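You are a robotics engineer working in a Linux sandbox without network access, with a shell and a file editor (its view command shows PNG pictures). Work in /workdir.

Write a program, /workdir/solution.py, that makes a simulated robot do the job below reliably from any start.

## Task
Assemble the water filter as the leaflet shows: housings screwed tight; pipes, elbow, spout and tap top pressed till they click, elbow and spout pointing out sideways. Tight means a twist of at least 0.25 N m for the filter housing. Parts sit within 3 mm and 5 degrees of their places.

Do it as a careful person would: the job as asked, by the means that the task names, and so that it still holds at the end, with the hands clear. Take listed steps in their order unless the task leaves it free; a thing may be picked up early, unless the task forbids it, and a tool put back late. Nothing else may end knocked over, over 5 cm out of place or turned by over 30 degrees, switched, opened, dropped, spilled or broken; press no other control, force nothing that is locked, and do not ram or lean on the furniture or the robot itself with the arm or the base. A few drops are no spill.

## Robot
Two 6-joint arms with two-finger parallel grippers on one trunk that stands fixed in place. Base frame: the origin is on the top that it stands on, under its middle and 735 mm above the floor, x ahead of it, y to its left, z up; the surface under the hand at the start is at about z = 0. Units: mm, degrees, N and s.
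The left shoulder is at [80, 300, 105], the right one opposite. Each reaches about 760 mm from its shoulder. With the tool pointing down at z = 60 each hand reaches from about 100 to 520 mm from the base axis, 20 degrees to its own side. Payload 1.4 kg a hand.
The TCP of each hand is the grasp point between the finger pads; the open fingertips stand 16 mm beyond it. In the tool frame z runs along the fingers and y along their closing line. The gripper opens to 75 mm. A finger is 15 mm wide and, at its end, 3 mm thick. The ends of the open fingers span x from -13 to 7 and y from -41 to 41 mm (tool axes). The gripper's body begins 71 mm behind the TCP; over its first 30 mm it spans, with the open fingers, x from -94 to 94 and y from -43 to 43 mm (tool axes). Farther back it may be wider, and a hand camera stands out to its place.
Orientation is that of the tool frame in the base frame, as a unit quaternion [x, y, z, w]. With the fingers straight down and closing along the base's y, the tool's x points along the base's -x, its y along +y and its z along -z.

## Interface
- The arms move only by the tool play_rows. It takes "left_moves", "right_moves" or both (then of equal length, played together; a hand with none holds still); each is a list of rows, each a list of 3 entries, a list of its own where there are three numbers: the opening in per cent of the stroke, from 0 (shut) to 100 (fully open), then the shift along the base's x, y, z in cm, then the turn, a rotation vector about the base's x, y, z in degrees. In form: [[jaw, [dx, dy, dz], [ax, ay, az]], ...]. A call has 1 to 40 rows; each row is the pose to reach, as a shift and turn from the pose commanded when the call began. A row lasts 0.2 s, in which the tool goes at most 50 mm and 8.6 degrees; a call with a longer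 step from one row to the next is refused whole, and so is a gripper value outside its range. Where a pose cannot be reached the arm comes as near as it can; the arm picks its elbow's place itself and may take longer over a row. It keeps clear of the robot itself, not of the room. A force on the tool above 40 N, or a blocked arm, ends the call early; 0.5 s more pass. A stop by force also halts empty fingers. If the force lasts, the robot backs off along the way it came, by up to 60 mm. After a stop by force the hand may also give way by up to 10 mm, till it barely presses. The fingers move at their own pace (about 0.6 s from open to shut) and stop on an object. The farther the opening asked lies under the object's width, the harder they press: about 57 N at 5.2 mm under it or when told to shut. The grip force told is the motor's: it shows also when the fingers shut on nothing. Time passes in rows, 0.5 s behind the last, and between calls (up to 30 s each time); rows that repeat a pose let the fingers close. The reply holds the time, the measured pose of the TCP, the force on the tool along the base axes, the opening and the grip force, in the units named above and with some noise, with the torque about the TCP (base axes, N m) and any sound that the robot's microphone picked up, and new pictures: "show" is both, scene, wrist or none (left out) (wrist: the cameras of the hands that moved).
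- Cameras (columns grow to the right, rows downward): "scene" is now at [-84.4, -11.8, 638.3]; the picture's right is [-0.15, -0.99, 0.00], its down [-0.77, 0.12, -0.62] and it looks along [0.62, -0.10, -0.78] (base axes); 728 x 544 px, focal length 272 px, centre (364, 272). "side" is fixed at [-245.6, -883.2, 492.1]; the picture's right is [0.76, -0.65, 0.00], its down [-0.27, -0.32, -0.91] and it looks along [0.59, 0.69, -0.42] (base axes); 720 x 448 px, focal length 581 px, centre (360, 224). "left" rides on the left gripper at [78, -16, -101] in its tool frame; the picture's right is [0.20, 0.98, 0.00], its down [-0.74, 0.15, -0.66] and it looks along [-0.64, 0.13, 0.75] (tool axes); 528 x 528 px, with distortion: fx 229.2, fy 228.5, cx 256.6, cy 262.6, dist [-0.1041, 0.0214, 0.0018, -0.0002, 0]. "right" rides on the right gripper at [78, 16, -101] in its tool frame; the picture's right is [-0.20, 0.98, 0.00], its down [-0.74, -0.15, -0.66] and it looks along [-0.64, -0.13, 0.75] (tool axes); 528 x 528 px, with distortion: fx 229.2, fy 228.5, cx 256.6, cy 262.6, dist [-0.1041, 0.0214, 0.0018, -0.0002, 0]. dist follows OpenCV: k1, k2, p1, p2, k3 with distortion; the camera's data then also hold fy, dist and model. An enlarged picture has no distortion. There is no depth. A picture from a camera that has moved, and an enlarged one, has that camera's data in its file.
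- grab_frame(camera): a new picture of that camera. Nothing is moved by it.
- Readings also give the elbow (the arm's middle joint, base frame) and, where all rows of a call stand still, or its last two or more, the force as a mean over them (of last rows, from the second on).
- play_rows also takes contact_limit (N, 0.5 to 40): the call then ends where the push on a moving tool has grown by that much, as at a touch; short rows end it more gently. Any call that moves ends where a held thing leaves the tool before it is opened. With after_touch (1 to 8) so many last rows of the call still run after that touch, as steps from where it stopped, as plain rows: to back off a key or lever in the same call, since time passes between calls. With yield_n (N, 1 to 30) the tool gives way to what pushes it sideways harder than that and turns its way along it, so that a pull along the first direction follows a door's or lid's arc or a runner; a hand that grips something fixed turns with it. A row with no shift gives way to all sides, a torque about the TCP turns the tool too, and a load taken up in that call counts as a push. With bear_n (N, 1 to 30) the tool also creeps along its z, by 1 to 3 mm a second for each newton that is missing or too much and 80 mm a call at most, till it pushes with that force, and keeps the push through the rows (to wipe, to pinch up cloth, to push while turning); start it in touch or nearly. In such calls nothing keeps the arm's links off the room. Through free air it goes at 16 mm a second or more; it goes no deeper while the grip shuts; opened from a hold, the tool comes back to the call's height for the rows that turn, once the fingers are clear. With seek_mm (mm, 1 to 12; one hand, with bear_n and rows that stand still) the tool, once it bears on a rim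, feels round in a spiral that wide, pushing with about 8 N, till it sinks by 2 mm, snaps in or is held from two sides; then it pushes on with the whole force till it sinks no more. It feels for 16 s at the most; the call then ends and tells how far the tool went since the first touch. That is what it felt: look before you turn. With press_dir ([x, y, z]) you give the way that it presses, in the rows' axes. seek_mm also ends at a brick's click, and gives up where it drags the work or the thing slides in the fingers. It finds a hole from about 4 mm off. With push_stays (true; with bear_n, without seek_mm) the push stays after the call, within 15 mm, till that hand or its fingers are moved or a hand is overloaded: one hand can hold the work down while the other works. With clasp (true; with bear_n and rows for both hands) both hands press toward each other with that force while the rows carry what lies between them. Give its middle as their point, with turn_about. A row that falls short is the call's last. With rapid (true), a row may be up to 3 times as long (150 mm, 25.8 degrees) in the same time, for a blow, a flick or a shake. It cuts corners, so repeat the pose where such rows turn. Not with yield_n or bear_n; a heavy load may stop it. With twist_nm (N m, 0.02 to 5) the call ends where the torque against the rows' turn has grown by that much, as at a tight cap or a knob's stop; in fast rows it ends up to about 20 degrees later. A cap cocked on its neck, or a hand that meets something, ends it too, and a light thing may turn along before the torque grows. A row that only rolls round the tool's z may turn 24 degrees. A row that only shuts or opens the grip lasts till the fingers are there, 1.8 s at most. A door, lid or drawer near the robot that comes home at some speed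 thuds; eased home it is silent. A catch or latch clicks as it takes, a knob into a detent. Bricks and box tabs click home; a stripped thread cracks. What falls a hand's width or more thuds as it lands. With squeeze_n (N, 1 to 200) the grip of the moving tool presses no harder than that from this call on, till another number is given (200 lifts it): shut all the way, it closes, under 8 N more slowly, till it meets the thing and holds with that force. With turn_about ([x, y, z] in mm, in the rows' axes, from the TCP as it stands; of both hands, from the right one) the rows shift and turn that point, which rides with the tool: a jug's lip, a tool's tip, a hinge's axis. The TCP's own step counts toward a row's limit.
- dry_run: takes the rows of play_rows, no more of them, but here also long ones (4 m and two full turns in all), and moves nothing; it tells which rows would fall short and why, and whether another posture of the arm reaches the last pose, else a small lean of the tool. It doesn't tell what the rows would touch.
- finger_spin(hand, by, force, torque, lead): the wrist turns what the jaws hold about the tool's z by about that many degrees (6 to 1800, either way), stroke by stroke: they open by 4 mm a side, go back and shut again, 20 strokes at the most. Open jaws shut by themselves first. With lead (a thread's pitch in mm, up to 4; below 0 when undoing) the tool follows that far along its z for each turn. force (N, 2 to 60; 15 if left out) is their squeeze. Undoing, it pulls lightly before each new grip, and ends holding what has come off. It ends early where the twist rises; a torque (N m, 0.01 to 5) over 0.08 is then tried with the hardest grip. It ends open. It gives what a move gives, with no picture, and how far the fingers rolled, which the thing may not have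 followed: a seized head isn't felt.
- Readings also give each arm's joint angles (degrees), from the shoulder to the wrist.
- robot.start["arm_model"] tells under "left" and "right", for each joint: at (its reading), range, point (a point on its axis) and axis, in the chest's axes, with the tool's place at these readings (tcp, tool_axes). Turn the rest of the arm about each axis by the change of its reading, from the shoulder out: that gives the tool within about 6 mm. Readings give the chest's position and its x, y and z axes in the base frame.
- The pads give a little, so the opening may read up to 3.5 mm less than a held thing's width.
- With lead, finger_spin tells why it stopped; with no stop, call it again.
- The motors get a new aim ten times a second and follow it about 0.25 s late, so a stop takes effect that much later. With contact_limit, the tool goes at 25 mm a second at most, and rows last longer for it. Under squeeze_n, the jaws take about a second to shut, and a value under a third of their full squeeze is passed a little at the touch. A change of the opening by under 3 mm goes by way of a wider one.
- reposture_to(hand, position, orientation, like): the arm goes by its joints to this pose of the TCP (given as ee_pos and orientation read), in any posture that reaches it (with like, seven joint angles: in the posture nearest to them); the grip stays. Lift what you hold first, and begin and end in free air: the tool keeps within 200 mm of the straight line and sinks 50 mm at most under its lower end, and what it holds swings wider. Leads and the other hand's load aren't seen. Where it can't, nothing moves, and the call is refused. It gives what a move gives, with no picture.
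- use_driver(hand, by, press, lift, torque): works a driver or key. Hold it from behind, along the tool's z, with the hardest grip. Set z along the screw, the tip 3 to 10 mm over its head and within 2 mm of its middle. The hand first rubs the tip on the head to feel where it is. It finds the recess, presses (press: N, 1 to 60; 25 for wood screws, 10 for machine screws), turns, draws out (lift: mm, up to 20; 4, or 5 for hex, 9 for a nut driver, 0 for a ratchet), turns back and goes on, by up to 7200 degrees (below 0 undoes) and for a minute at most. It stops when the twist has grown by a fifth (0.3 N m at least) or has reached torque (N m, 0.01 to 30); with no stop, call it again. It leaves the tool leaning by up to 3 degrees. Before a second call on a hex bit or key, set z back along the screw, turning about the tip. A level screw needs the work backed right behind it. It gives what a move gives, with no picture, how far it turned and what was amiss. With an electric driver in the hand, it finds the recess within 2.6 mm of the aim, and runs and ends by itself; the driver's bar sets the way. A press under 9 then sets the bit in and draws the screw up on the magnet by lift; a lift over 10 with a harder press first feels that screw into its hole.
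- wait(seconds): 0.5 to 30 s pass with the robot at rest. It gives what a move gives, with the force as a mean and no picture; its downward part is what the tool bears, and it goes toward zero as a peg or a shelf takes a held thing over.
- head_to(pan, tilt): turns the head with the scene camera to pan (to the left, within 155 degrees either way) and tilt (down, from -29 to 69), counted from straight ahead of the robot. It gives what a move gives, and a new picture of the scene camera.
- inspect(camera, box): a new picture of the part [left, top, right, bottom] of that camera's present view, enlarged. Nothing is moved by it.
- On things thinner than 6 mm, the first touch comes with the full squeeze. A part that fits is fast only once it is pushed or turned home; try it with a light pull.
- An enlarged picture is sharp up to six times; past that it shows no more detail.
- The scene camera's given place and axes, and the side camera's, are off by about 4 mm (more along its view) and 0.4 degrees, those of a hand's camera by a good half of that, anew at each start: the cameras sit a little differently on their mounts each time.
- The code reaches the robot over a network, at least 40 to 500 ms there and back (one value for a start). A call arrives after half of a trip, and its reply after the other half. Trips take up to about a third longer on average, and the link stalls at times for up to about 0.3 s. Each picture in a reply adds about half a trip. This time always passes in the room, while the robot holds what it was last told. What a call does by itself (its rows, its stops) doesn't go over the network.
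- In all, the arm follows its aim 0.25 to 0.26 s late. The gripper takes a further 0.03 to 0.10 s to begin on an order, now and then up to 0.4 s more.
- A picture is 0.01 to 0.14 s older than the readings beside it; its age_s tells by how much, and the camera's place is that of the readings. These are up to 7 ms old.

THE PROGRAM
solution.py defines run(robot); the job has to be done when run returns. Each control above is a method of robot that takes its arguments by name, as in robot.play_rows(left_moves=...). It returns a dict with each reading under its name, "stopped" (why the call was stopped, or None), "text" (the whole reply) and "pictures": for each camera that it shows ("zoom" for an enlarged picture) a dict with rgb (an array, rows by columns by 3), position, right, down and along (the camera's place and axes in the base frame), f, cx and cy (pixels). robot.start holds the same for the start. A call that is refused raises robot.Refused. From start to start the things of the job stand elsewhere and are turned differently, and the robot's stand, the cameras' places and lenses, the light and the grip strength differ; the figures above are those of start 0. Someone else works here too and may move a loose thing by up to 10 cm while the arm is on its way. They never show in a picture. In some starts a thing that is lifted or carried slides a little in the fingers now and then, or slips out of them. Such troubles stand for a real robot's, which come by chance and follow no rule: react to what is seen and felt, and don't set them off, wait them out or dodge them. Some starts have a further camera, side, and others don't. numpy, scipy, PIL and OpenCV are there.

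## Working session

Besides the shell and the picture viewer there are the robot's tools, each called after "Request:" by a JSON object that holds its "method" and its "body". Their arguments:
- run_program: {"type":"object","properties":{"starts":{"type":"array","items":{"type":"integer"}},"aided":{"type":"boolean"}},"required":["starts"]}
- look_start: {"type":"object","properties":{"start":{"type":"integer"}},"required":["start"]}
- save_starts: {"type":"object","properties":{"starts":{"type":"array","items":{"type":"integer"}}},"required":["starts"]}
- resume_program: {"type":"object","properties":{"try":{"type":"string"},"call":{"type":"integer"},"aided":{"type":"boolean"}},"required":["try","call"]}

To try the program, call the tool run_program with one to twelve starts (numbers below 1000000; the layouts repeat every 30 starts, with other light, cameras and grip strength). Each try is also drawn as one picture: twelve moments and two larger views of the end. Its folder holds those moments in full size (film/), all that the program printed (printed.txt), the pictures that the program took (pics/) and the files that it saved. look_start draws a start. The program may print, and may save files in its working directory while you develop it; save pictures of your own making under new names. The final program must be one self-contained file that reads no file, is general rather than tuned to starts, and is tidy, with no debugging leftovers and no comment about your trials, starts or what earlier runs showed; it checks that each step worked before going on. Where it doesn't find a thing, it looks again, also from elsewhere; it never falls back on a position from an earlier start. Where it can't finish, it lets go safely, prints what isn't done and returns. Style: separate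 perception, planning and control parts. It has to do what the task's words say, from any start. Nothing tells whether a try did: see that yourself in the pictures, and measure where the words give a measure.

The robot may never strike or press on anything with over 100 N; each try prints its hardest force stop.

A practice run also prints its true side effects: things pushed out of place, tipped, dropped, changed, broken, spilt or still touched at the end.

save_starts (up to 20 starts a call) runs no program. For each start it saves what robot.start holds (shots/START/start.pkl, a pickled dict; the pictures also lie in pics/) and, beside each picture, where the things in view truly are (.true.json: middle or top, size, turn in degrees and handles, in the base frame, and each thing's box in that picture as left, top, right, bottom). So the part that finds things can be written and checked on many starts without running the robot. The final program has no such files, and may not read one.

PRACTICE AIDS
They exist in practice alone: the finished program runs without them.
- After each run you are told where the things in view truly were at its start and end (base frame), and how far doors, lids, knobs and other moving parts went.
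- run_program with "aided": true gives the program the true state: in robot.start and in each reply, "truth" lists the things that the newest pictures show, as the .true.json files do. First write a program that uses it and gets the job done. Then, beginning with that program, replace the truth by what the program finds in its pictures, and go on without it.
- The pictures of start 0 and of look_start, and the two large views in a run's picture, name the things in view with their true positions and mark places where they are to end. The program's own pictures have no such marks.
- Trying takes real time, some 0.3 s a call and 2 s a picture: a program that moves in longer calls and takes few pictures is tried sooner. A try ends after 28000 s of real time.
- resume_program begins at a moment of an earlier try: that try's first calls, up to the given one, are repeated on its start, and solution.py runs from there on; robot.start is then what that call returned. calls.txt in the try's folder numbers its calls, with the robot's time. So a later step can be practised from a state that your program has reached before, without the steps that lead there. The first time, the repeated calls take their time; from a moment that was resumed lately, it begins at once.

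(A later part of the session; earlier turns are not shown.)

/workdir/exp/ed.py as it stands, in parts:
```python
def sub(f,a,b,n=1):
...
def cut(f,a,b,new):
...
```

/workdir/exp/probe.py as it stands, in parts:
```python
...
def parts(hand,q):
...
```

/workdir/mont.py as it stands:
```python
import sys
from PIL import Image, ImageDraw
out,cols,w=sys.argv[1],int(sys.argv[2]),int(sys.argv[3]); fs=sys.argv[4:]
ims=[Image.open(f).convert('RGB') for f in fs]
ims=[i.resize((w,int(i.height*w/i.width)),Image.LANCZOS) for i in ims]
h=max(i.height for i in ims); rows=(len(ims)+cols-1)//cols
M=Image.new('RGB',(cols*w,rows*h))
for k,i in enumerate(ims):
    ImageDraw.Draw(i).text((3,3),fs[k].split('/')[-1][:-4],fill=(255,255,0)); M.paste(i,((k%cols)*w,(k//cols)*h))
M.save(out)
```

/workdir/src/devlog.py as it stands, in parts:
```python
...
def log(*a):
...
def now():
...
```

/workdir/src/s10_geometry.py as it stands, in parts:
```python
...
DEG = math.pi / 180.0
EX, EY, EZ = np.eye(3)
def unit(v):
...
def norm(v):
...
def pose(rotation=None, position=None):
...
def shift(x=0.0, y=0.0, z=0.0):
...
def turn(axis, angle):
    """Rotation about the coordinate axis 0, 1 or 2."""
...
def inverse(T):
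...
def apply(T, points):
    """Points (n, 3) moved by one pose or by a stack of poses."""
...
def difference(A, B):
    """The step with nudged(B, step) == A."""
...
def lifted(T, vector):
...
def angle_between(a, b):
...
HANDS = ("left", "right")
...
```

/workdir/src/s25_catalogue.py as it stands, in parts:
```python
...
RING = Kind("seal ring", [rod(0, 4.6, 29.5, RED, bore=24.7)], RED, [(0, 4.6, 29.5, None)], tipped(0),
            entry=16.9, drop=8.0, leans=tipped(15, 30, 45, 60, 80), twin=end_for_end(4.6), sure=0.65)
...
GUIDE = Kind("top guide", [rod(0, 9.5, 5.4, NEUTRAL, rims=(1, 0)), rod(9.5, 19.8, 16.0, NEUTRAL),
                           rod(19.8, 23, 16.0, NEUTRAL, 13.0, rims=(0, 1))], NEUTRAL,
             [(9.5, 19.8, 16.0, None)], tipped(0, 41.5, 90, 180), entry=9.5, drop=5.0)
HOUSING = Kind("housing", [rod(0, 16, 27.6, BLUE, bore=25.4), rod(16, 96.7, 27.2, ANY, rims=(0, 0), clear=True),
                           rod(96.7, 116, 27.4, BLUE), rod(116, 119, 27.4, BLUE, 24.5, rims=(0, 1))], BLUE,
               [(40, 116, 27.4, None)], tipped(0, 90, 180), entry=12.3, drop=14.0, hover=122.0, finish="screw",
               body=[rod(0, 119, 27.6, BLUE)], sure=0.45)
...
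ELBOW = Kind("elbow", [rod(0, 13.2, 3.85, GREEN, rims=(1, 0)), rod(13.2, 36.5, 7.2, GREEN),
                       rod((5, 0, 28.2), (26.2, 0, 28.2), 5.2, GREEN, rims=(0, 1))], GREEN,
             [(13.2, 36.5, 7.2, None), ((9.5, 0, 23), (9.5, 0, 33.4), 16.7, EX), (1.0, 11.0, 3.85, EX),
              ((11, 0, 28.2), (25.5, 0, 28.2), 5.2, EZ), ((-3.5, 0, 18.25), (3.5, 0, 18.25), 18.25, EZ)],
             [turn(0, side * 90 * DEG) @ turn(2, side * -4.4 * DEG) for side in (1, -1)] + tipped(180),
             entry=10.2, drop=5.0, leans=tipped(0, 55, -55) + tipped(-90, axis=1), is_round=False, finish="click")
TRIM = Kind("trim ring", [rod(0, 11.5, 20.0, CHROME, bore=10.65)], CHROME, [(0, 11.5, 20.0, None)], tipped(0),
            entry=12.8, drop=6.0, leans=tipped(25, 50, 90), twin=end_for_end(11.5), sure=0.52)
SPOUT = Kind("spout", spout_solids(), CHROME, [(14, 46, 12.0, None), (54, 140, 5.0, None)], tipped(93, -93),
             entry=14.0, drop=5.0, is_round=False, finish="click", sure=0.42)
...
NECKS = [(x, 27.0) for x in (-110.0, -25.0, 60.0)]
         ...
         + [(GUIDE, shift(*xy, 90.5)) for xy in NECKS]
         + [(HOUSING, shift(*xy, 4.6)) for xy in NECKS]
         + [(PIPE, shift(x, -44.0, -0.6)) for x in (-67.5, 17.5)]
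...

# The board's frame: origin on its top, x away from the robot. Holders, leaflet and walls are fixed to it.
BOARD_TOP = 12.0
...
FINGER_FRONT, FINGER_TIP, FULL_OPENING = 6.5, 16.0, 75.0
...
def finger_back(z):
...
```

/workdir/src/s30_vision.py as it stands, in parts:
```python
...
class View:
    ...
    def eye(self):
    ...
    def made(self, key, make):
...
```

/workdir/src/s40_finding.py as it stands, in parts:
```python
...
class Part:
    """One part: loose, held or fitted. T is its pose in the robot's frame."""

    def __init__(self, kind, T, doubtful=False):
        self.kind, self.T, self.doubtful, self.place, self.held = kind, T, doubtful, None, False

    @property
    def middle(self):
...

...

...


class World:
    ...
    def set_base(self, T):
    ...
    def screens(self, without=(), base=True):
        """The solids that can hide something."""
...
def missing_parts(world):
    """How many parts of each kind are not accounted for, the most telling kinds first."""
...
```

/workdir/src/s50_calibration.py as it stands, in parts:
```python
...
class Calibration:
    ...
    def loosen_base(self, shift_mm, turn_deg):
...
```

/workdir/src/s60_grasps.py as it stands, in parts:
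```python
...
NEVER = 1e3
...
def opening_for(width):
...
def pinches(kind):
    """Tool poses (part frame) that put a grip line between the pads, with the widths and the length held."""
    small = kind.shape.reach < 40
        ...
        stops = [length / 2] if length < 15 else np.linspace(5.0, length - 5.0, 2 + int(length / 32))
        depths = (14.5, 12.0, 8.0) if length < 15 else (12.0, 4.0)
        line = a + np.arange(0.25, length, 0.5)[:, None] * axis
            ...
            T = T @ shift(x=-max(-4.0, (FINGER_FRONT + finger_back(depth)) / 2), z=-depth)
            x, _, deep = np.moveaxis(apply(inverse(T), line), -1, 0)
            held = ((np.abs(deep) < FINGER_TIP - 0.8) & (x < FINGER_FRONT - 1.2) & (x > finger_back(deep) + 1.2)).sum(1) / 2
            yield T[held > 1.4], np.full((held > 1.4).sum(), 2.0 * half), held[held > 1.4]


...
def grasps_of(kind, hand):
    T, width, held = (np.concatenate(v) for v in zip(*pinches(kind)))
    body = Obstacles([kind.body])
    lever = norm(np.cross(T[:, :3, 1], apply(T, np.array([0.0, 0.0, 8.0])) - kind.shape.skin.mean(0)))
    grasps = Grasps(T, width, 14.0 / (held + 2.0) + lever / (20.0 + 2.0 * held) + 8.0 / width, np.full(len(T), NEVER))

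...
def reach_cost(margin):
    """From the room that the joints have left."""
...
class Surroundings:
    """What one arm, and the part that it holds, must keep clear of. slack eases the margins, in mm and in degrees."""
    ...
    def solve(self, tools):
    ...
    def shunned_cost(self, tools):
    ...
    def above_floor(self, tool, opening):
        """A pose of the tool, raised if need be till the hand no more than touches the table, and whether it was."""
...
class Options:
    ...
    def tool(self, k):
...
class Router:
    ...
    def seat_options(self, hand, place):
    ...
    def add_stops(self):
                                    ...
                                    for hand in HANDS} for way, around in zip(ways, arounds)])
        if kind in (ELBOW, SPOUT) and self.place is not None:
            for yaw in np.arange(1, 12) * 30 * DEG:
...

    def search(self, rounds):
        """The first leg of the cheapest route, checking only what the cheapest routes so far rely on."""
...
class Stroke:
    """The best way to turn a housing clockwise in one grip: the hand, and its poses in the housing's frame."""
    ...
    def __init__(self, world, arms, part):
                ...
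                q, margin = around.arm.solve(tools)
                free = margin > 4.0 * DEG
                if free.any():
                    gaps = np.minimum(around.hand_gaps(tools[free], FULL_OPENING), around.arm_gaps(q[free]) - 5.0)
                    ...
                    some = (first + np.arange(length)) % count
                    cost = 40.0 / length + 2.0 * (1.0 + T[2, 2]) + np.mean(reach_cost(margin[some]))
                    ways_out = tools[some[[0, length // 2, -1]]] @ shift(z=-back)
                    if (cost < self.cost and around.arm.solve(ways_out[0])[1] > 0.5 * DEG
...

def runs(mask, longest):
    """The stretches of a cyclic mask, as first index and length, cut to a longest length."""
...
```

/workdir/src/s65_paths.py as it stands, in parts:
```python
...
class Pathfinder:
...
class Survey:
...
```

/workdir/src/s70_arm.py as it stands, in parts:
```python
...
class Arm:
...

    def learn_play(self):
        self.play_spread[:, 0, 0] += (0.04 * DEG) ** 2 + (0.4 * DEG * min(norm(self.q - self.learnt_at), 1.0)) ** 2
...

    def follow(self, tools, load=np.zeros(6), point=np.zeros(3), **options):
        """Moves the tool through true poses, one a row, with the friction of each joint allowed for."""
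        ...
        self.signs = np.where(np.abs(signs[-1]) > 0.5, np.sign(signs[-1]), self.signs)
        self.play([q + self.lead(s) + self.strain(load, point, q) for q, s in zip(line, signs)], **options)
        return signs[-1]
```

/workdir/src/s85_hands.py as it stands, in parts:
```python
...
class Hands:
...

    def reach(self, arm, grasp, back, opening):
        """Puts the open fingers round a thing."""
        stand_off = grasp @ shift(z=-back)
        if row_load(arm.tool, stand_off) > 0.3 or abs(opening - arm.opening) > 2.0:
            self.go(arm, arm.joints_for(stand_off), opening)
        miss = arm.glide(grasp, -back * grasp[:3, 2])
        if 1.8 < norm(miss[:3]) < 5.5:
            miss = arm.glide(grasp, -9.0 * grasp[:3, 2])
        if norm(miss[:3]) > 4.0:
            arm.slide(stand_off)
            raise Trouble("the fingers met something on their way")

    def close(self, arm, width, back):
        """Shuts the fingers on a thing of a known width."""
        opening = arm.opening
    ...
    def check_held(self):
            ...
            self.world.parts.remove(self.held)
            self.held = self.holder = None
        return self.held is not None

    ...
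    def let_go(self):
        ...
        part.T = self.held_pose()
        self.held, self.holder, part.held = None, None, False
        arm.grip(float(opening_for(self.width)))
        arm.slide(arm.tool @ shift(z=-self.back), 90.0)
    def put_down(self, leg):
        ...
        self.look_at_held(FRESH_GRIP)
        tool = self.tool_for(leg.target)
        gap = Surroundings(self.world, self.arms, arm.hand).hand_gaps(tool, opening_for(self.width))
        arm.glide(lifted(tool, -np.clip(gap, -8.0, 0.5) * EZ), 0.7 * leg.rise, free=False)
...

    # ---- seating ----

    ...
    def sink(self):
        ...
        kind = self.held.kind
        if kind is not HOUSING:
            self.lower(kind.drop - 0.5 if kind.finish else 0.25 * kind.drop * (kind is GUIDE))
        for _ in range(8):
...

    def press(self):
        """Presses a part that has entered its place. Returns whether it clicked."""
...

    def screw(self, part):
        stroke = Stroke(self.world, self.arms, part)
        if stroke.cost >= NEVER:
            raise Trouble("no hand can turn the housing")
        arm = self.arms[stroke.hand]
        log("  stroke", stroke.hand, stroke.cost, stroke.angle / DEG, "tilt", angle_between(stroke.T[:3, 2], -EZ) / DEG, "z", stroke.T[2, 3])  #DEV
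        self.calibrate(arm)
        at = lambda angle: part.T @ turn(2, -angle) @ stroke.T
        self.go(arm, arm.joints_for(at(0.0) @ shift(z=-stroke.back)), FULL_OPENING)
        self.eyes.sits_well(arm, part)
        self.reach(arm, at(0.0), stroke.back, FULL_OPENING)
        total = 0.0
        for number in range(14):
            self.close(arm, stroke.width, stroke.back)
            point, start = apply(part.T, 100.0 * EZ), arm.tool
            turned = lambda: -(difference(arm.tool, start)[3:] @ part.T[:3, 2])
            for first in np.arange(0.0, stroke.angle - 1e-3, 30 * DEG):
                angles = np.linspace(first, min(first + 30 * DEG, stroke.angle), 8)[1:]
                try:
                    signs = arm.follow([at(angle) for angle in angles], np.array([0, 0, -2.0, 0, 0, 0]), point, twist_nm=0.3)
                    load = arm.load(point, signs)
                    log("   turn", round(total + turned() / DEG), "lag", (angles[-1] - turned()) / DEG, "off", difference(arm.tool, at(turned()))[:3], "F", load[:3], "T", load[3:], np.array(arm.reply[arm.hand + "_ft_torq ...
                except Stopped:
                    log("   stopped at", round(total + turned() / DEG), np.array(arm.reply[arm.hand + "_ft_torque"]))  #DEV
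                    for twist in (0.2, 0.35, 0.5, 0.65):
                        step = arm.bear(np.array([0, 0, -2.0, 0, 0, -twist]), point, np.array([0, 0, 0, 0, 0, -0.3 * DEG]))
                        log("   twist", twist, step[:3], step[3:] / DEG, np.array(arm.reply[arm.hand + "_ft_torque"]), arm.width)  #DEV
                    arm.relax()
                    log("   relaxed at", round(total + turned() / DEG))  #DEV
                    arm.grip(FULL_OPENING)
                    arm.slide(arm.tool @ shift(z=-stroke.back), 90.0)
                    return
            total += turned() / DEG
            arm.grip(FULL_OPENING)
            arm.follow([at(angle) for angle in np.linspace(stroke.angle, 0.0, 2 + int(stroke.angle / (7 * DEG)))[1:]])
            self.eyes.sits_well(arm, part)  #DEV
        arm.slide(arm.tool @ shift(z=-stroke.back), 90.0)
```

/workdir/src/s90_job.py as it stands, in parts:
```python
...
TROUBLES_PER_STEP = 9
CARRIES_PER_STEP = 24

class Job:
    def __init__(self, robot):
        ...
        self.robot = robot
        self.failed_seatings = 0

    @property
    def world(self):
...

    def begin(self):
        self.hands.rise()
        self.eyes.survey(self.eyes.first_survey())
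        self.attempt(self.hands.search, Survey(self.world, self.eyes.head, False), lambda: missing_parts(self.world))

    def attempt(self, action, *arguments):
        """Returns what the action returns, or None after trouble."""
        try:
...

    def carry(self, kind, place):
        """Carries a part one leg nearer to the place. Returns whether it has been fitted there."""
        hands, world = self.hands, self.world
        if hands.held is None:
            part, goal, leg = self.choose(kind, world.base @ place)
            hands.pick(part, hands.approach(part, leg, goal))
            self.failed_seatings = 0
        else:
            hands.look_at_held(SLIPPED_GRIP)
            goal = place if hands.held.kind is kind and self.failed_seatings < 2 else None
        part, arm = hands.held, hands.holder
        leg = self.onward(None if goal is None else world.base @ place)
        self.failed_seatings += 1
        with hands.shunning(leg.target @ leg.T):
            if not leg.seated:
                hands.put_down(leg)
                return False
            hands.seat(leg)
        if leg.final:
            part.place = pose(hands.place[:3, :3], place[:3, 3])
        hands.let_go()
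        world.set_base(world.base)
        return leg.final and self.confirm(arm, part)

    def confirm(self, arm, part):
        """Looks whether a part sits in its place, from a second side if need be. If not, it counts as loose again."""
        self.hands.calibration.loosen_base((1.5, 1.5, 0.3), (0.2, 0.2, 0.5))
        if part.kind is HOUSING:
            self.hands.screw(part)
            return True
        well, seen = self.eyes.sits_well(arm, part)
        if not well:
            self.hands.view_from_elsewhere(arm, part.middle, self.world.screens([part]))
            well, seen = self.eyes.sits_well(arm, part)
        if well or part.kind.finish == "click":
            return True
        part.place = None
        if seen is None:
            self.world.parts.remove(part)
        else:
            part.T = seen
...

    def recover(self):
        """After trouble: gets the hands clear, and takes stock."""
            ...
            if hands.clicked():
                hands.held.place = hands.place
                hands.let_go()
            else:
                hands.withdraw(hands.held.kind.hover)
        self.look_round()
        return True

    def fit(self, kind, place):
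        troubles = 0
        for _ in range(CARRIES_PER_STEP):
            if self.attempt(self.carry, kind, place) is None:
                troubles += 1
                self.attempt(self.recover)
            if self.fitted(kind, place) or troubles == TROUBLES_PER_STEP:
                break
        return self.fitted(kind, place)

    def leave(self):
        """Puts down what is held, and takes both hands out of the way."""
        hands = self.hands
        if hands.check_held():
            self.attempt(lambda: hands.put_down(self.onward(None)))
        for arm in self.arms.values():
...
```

```bash
cd /workdir/exp; (for s in 16 15 17 0 3; do python3 plan2.py $s 0 40; done > /tmp/a.txt &  for s in 11 9 8 5 2; do python3 plan2.py $s 0 40; done > /tmp/b.txt; wait; cat /tmp/a.txt /tmp/b.txt)
```

```text
4 base [346. -97.] yaw -89  R36(56>27) R25(33>60S) R15(46>45S) R4(61>60S)
spout bad 0 of 40 legs [ 0 17 19  3  1] 12s
15 base [453. 263.] yaw 16  Xroute [455. 142.  18.] up[0. 0. 1.] yb196
16 base [452.  48.] yaw 7  Xroute [ 305. -188.   18.] up[0. 0. 1.] yb-45
23 base [ 453. -168.] yaw 41  Xroute [ 321. -551.   18.] up[0. 0. 1.] yb-204
trim ring bad 3 of 40 legs [ 3 35  2] 17s
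25 base [246. 151.] yaw -154  Xtake [380. 113.  28.] up[0. 1. 0.] yb196
tap top bad 1 of 40 legs [ 1 25 12  2] 21s
13 base [ 504. -130.] yaw -165  Xroute [ 470. -493.   14.] up[0. 0. 1.] yb-204
14 base [410. -39.] yaw -168  Xroute [ 370. -204.   14.] up[0. 0. 1.] yb-97
26 base [392. -83.] yaw -103  Xroute [ 201. -176.   14.] up[0. 0. 1.] yb-45
28 base [501.  79.] yaw -177  Xroute [270. -37.  14.] up[0. 0. 1.] yb0
seal ring bad 4 of 40 legs [ 4 33  3] 81s
white sediment cartridge bad 0 of 40 legs [ 0 39  1] 10s
housing bad 0 of 40 legs [ 0 24 16] 11s
housing bad 0 of 40 legs [ 0 38  2] 24s
top guide bad 0 of 40 legs [ 0 31  9] 11s
orange resin cartridge bad 0 of 40 legs [ 0 39  1] 7s
12 base [320. 190.] yaw 65  Xtake [182.  74.   2.] up[0. 0. 1.] yb100
16 base [452.  48.] yaw 7  Xroute [ 305. -188.   14.] up[0. 0. 1.] yb-45
seal ring bad 2 of 40 legs [ 2 34  4] 27s
```

```bash
cd /workdir && python3 mont.py v/m.png 3 420 runs/013_start9/dbg/{031,053,055,057,062,065}.jpg; W=150 ./L 013_start9 | grep "#54\|#56\|#64\|#66\|#69\|#71\|#73\|#76\|#78"
```

```text
   sight 0.75 chi 1 [-0.09 -0.42 0.15] [0.22 -0.13 0.02] #54
   sight 0.75 chi 11 [-1.00 -0.74 -4.13] [0.11 0.46 -0.05] #56
   sight 0.77 chi 5 [-1.14 0.23 -0.33] [-0.45 0.14 0.84] #64
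   sight 0.72 chi 2 [-0.84 0.16 0.02] [0.02 0.08 0.06] #66
   sight 0.76 chi 0 [-1.94 -0.29 -0.16] [0.04 -0.08 -0.85] #69
   sight 0.41 chi 30 [-1.23 -0.24 -0.75] [0.13 -0.04 -0.15] #71
   sight 0.36 chi 6 [-0.57 0.18 -0.43] [0.16 0.04 -0.12] #73
   sight 0.76 chi 1 [-1.61 -0.48 0.83] [-0.18 -0.13 -2.18] #76
   sight 0.40 chi 25 [-1.83 0.25 -1.12] [0.30 0.08 -0.30] #78
```

View /workdir/v/m.png

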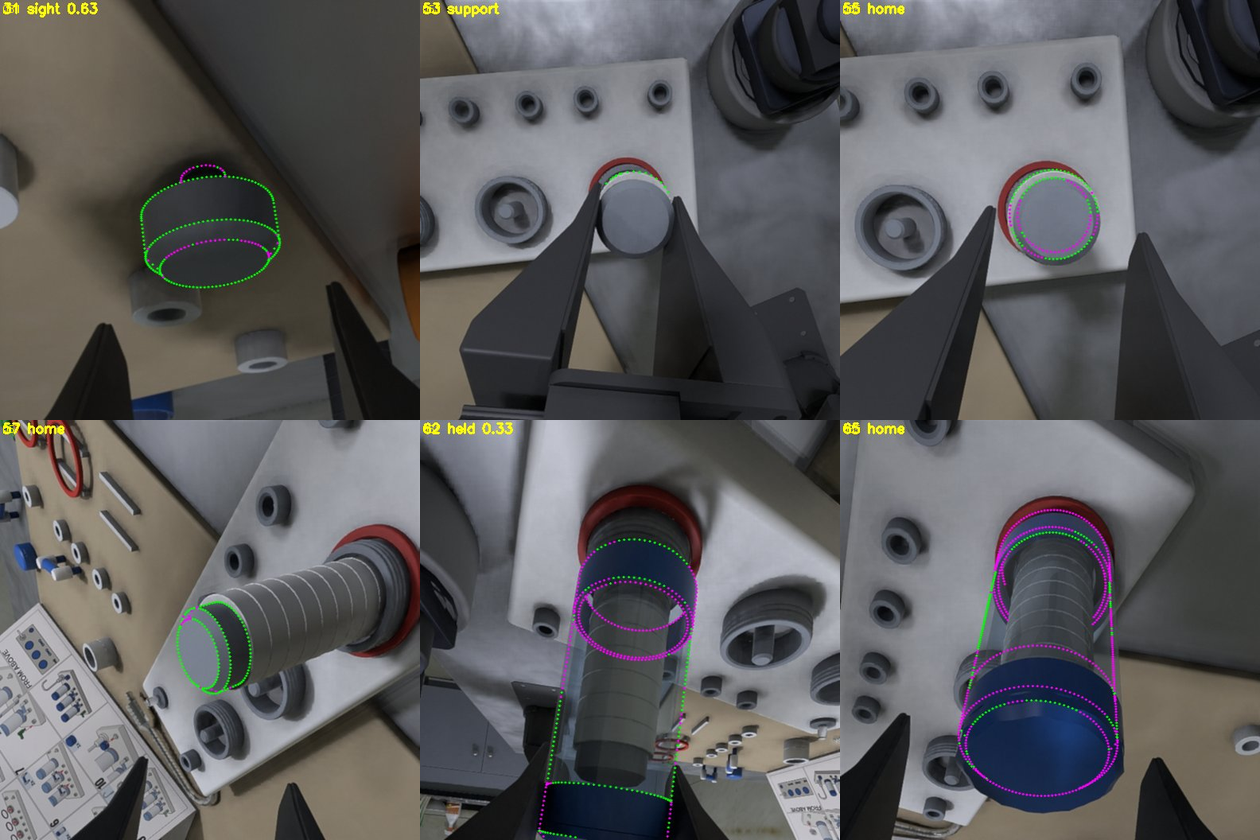

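```bash
cd /workdir && python3 - <<'E'
import sys; sys.path.insert(0,'exp')
from ed import *
# corner grips
cut('s60_grasps.py','        depths = (14.5, 12.0, 8.0) if length < 15','            x, _, deep =','''        pads = [(max(-4.0, (FINGER_FRONT + finger_back(z)) / 2), z) for z in ((14.5, 12.0, 8.0) if length < 15 else (12.0, 4.0))]
        pads += [(3.8, 13.6), (-6.2, 13.6)] * (kind in (RING, TRIM))
        line = a + np.arange(0.25, length, 0.5)[:, None] * axis
        for y, stop, (pad_x, pad_z) in itertools.product(closings, stops, pads):
            z = -np.outer(np.cos(angles), axis) + np.outer(np.sin(angles), np.cross(y, axis))
            T = pose(np.stack([np.cross(y, z), np.tile(y, (len(z), 1)), z], -1), a + stop * axis) @ shift(x=-pad_x, z=-pad_z)
''')
sub('s60_grasps.py','''            yield T[held > 1.4], np.full((held > 1.4).sum(), 2.0 * half), held[held > 1.4]
''','''            yield T[held > 1.4], np.full((held > 1.4).sum(), 2.0 * half), held[held > 1.4], abs(pad_x + 1.2) > 4.5
''')
sub('s60_grasps.py','''    T, width, held = (np.concatenate(v) for v in zip(*pinches(kind)))
''','''    lots = [(T, width, held, np.full(len(T), 1.5 * by_corner)) for T, width, held, by_corner in pinches(kind)]
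    T, width, held, extra = (np.concatenate(v) for v in zip(*lots))
''')
sub('s60_grasps.py','+ 8.0 / width, np.full','+ 8.0 / width + extra, np.full')
sub('s60_grasps.py','with the widths and the length held."""','with the widths, the lengths held,\n    and whether it is only the pads\' corner that holds it."""')
cut('s60_grasps.py','        if kind in (ELBOW, SPOUT) and self.place is not None:','    def search(self, rounds)','''        for socket in SPARE_SOCKETS.get(kind, []) if self.place is not None else []:
            for yaw in np.arange(12) * 30 * DEG:
                options = {hand: self.seat_options(hand, self.world.base @ socket @ turn(2, yaw)) for hand in HANDS}
                self.stops.append([options, options])

''')
sub('s25_catalogue.py','''# The board's frame:''','''# Where a part can be stood upright, loose and turned any way, to be taken anew.
SPARE_SOCKETS = {ELBOW: [shift(-140.0, -44.0, -0.6), shift(135.0, 30.0, 2.6)], SPOUT: [shift(135.0, 30.0, -1.2)]}
THREAD_PITCH, THREAD_TURNS = 3.0, 3.0

# The board's frame:''')
sub('s25_catalogue.py','entry=12.3, drop=14.0, hover=122.0','entry=13.2, drop=10.2, hover=122.0')
sub('s25_catalogue.py','shift(*xy, 4.6)) for xy in NECKS]','shift(*xy, 3.7)) for xy in NECKS]')
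sub('s40_finding.py','''    """One part: loose, held or fitted. T is its pose in the robot's frame."""''','''    """One part: loose, held, or in a place on the base. T is its pose in the robot's frame.
    finished: nothing is left to do to it. wound: by how much it has been screwed on."""''')
sub('s40_finding.py','''doubtful, None, False
''','''doubtful, None, False
        self.finished, self.wound = False, 0.0
''')
sub('s70_arm.py','''    def learn_play(self):''','''    def home_in(self, goal, run_up, free):
        """Glides to just short of a pose, which teaches it the joints' sag there, and then to the pose."""
        way = unit(run_up)
        self.glide(lifted(goal, 7.0 * way), run_up - 7.0 * way)
        return self.glide(goal, 10.0 * way, free)

    def learn_play(self):''')
cut('s85_hands.py','    def reach(self, arm, grasp','    def close(self','''    def reach(self, arm, grasp, back, opening):
        """Puts the open fingers round a thing."""
        grasp, brushing = Surroundings(self.world, self.arms, arm.hand).above_floor(grasp, opening)
        stand_off = grasp @ shift(z=-back)
        if row_load(arm.tool, stand_off) > 0.3 or abs(opening - arm.opening) > 2.0:
            self.go(arm, arm.joints_for(stand_off), opening)
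        miss = arm.home_in(grasp, -back * grasp[:3, 2], not brushing)
        if 1.8 < norm(miss[:3]) < 7.0 and not brushing:
            miss = arm.glide(grasp, -10.0 * grasp[:3, 2])
        if norm(miss[:3]) > 4.0:
            arm.slide(stand_off)
            raise Trouble("the fingers met something on their way")

''')
cut('s85_hands.py','        tool = self.tool_for(leg.target)\n','    # ---- seating','''        around = Surroundings(self.world, self.arms, arm.hand)
        arm.home_in(around.above_floor(self.tool_for(leg.target), opening_for(self.width))[0], 0.7 * leg.rise, False)
        self.let_go()

''')
sub('s85_hands.py','''        self.held, self.holder, part.held = None, None, False
        arm.grip(float''','''        self.held, self.holder, self.place, part.held = None, None, None, False
        arm.grip(float''')
sub('s85_hands.py','''            self.held = self.holder = None
        return''','''            self.held = self.holder = self.place = None
        return''')
cut('s85_hands.py','        if kind is not HOUSING:\n            self.lower','    def press(self)','''        self.lower({HOUSING: kind.drop - 2.0, GUIDE: 1.0}.get(kind, kind.drop - 0.5 if kind.finish else 0.0))
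        for _ in range(8):
            if self.offset()[2] < kind.drop + (-1.0 if kind is HOUSING else 1.0) or self.push(5.0, 1.5) < 0.5:
                break
        return self.offset()[2] < kind.drop + 1.0

''')
cut('s85_hands.py','    def screw(self, part):','','''    def screw(self, part):
        """Turns a housing clockwise, stroke by stroke, till it is tight."""
        stroke = Stroke(self.world, self.arms, part)
        if stroke.cost >= NEVER:
            raise Trouble("no hand can turn the housing")
        arm = self.arms[stroke.hand]
        log("  stroke", stroke.hand, stroke.cost, stroke.angle / DEG, "tilt", angle_between(stroke.T[:3, 2], -EZ) / DEG, "z", stroke.T[2, 3])  #DEV
        self.calibrate(arm)
        self.go(arm, arm.joints_for(part.T @ stroke.T @ shift(z=-stroke.back)), FULL_OPENING)
        if not self.eyes.sight_base(arm, self.eyes.wrist_view(arm, part.middle, 110.0)):
            raise Trouble("the base is not where it was")
        frame, full = part.T, THREAD_TURNS * 2 * math.pi
        with self.shunning(frame @ stroke.T):
            self.reach(arm, frame @ stroke.T, stroke.back, FULL_OPENING)
            firm = False
            while not firm and part.wound < 1.4 * full:
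                self.close(arm, stroke.width, stroke.back)
                start = arm.tool
                firm, angle = self.wind(arm, frame, stroke.angle, full - part.wound)
                part.wound += angle
                frame = recentred(frame, start, arm.tool)
                log("  wound", part.wound / DEG, firm, "axis", frame[:3, 3] - part.T[:3, 3], now())  #DEV
                arm.grip(FULL_OPENING)
                arm.follow(frame @ turn(2, np.linspace(-angle, 0.0, 3 + int(abs(angle) / (7 * DEG)))[1:]) @ stroke.T)
            self.calibration.loosen_base((3.0, 3.0, 0.3), (0.2, 0.2, 1.5))
            part.finished = firm and part.wound > 0.85 * full
            arm.slide(frame @ stroke.T @ shift(z=-stroke.back), 90.0)
            if not firm:
                part.place, part.wound = None, 0.0
            if not part.finished:
                raise Trouble("the housing jams before it is down" if firm else "the housing does not take the thread")

    def wind(self, arm, frame, stroke, to_go):
        """Turns the gripped housing piece by piece, each from where the hand has truly got to, so as not to drag
        the base. to_go: the turn after which it should grow tight. Returns whether it is firm, and the turn made."""
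        start, point, axis = arm.tool, apply(frame, 100.0 * EZ), frame[:3, 2]
        turned = lambda: -difference(arm.tool, start)[3:] @ axis
        for _ in range(20):
            before = turned()
            piece = min(stroke - before, np.clip(to_go - before - 10 * DEG, 14 * DEG, 42 * DEG))
            if piece < 4 * DEG:
                break
            angles = np.linspace(0.0, piece, 5 + int(piece / (14 * DEG)))[1:]
            moves = frame @ turn(2, -angles) @ shift(z=-THREAD_PITCH * angles / (2 * math.pi)) @ inverse(frame)
            try:
                signs = arm.follow(moves @ arm.tool, twist_nm=0.3)
                resisted = turned() < before + piece - 1.5 * DEG
                log("   turn", turned() / DEG, "lag", (before + piece - turned()) / DEG, "F", arm.load(point, signs), np.array(arm.reply[arm.hand + "_ft_torque"]), arm.width)  #DEV
            except Stopped:
                resisted = True
            if resisted and self.stands_twist(arm, point, axis):
                return True, turned()
        return False, turned()

    def stands_twist(self, arm, point, axis):
        """Twists the gripped housing ever harder, to over twice what tight means. Returns whether it holds."""
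        for twist in (0.3, 0.45, 0.6):
            step = arm.bear(np.r_[0, 0, 0, -twist * axis], point, np.r_[0, 0, 0, -0.3 * DEG * axis])
            log("   twist", twist, step[:3], step[3:] / DEG, np.array(arm.reply[arm.hand + "_ft_torque"]), arm.width)  #DEV
        arm.relax()
        return -step[3:] @ axis < 1.6 * DEG
''')
sub('s60_grasps.py','''def runs(mask, longest):''','''def recentred(frame, start, end):
    """A frame shifted most of the way toward the upright axis about which the tool has turned."""
    move = inverse(frame) @ end @ inverse(start) @ frame
    turning = np.eye(2) - move[:2, :2]
    centre = np.linalg.solve(turning.T @ turning + 0.8 * np.eye(2), turning.T @ apply(move, 100.0 * EZ)[:2])
    return frame @ shift(*np.clip(centre, -4.0, 4.0))


def runs(mask, longest):''')
sub('s60_grasps.py','''cost = 40.0 / length + 2.0 * (1.0 + T[2, 2]) + np.mean(reach_cost(margin[some]))
''','''cost = 40.0 / length + 2.0 * (1.0 + T[2, 2]) + np.mean(reach_cost(margin[some])) + shunned[some].max()
''')
sub('s60_grasps.py','''                free = margin > 4.0 * DEG
''','''                free, shunned = margin > 4.0 * DEG, around.shunned_cost(tools)
''')
sub('s70_arm.py','''    def follow(self, tools, load=np.zeros(6), point=np.zeros(3), **options):''','''    def follow(self, tools, **options):''')
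sub('s70_arm.py','''        self.play([q + self.lead(s) + self.strain(load, point, q) for q, s in zip(line, signs)], **options)''','''        self.play([q + self.lead(s) for q, s in zip(line, signs)], **options)''')
# job
sub('s90_job.py','''        self.failed_seatings = 0

    @property''','''        self.failed_seatings, self.trouble = 0, None

    @property''')
cut('s90_job.py','    def begin(self):','    def attempt(','''    def begin(self):
        self.hands.rise()
        self.eyes.survey(self.eyes.first_survey())
        self.attempt(self.hands.search, Survey(self.world, self.eyes.head, False), lambda: missing_parts(self.world))
        return True

''')
cut('s90_job.py','    def carry(self, kind, place):','    def recover(self):','''    def carry(self, kind, place):
        """Carries a part one leg nearer to the place."""
        hands, world = self.hands, self.world
        if hands.held is None:
            part, goal, leg = self.choose(kind, world.base @ place)
            hands.pick(part, hands.approach(part, leg, goal))
            self.failed_seatings = 0
        else:
            hands.look_at_held(SLIPPED_GRIP)
            goal = place if hands.held.kind is kind and self.failed_seatings < 2 else None
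        part, arm = hands.held, hands.holder
        leg = self.onward(None if goal is None else world.base @ place)
        self.failed_seatings += 1
        if not leg.final:
            world.shunned.append(leg.target @ leg.T)
        if not leg.seated:
            return hands.put_down(leg)
        with hands.shunning(leg.target @ leg.T):
            hands.seat(leg)
        if leg.final:
            part.place = pose(hands.place[:3, :3], place[:3, 3])
        hands.let_go()
        world.set_base(world.base)

    def confirm(self, part):
        """Looks whether a part sits in its place, from a second side if need be. If not, it counts as loose again."""
        arm = min(self.arms.values(), key=lambda arm: norm(arm.tool[:3, 3] - part.middle))
        self.hands.calibration.loosen_base((1.5, 1.5, 0.3), (0.2, 0.2, 0.5))
        well, seen = self.eyes.sits_well(arm, part) if norm(arm.tool[:3, 3] - part.middle) < 200.0 else (False, None)
        if not well:
            self.hands.view_from_elsewhere(arm, part.middle, self.world.screens([part]))
            well, seen = self.eyes.sits_well(arm, part)
        part.finished = well or part.kind.finish == "click"
        if not part.finished:
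            part.place = None
            if seen is None:
                self.world.parts.remove(part)
            else:
                part.T = seen
            raise Trouble(f"the {part.kind.name} does not sit in its place")

    def occupant(self, kind, place):
        return next((part for part in self.world.parts if part.kind is kind and part.place is not None
                     and norm(part.place[:3, 3] - place[:3, 3]) < 5.0), None)

    def advance(self, kind, place):
        """Does the next thing that a step needs."""
        part = self.occupant(kind, place)
        if part is None:
            self.carry(kind, place)
        elif kind is HOUSING:
            self.hands.screw(part)
        else:
            self.confirm(part)
        return True

''')
cut('s90_job.py','    def fit(self, kind, place):','    def leave(self):','''    def fit(self, kind, place):
        """Does one step of the leaflet. Returns whether it is done."""
        troubles, self.world.shunned = 0, []
        for _ in range(MOVES_PER_STEP):
            if not self.attempt(self.advance, kind, place):
                troubles += 1
                self.attempt(self.recover)
            part = self.occupant(kind, place)
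            if part is not None and part.finished:
                return True
            if troubles == TROUBLES_PER_STEP:
                break
        return False

''')
sub('s90_job.py','CARRIES_PER_STEP = 24','MOVES_PER_STEP = 26')
sub('s90_job.py','''                hands.held.place = hands.place
                hands.let_go()
            else:
                hands.withdraw(hands.held.kind.hover)
''','''                hands.held.place = hands.place
                hands.let_go()
                self.world.set_base(self.world.base)
            else:
                hands.withdraw(hands.held.kind.hover)
        hands.place = None
''')
E
cd exp; (for s in 14 15; do python3 plan2.py $s 0 40; done > /tmp/a.txt &  for s in 0 2; do python3 plan2.py $s 0 40; done > /tmp/b.txt; wait; cat /tmp/a.txt /tmp/b.txt)
```

```text
elbow bad 0 of 40 legs [ 0  3 21 16] 54s
15 base [453. 263.] yaw 16  Xroute [455. 142.  18.] up[0. 0. 1.] yb196
16 base [452.  48.] yaw 7  Xroute [ 305. -188.   18.] up[0. 0. 1.] yb-45
23 base [ 453. -168.] yaw 41  Xroute [ 321. -551.   18.] up[0. 0. 1.] yb-204
trim ring bad 3 of 40 legs [ 3 35  2] 23s
13 base [ 504. -130.] yaw -165  Xroute [ 470. -493.   14.] up[0. 0. 1.] yb-204
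14 base [410. -39.] yaw -168  Xroute [ 370. -204.   14.] up[0. 0. 1.] yb-97
26 base [392. -83.] yaw -103  Xroute [ 201. -176.   14.] up[0. 0. 1.] yb-45
28 base [501.  79.] yaw -177  Xroute [270. -37.  14.] up[0. 0. 1.] yb0
seal ring bad 4 of 40 legs [ 4 33  3] 117s
12 base [320. 190.] yaw 65  Xtake [182.  74.   2.] up[0. 0. 1.] yb100
16 base [452.  48.] yaw 7  Xroute [ 305. -188.   14.] up[0. 0. 1.] yb-45
seal ring bad 2 of 40 legs [ 2 34  4] 43s
```

```bash
cd /workdir && ls && wc -l src/*.py && cat exp/t2.py && cat build.py
```

```text
L
build.py
exp
mont.py
pics
runs
shots
solution.py
src
start0
v
    54 src/devlog.py
   184 src/s10_geometry.py
   220 src/s20_shapes.py
   229 src/s25_catalogue.py
   299 src/s30_vision.py
   388 src/s40_finding.py
   136 src/s50_calibration.py
   442 src/s60_grasps.py
   109 src/s65_paths.py
   196 src/s70_arm.py
   229 src/s80_eyes.py
   363 src/s85_hands.py
   203 src/s90_job.py
  3052 total
def run(robot):
    job = Job(Tap(robot)); job.begin()
    steps(job, ORDER)
def steps(job, order):
    for k in order:
        kind,place=STEPS[k]
        log("STEP", k, kind.name, now()); checkpoint(job, globals())
        if not job.fit(kind, place): log("FAILED", k); job.leave()
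    job.leave()
    log("END", now())
ORDER=(0,3,6,9,14)
"""python3 build.py dev|final : writes solution.py"""
import sys,glob,re
dev=sys.argv[1]=='dev'; out=[]
for f in sorted(glob.glob('/workdir/src/s[0-9]*.py')):
    lines=open(f).read().split('\n')
    lines=[l for l in lines if not re.match(r'from s\d+_\w+ import \*',l)]
    if dev: lines=[("import sys; sys.path.insert(0,'/workdir/src'); "+l) if l.startswith('from devlog') else l for l in lines]
    else: lines=[l for l in lines if not l.rstrip().endswith('#DEV')]
    out.append('\n'.join(lines).strip('\n'))
text='\n\n\n'.join(out)+'\n'
if dev:
    text="import os\nfor _k in ('OMP','OPENBLAS'): os.environ[_k+'_NUM_THREADS']='1'\n"+text+"cv2.setNumThreads(1)\n"
    for extra in sys.argv[2:]: text+='\n'+open(extra).read()
compile(text,'solution.py','exec'); open('/workdir/solution.py','w').write(text); print(len(text.split('\n')),'lines')
```

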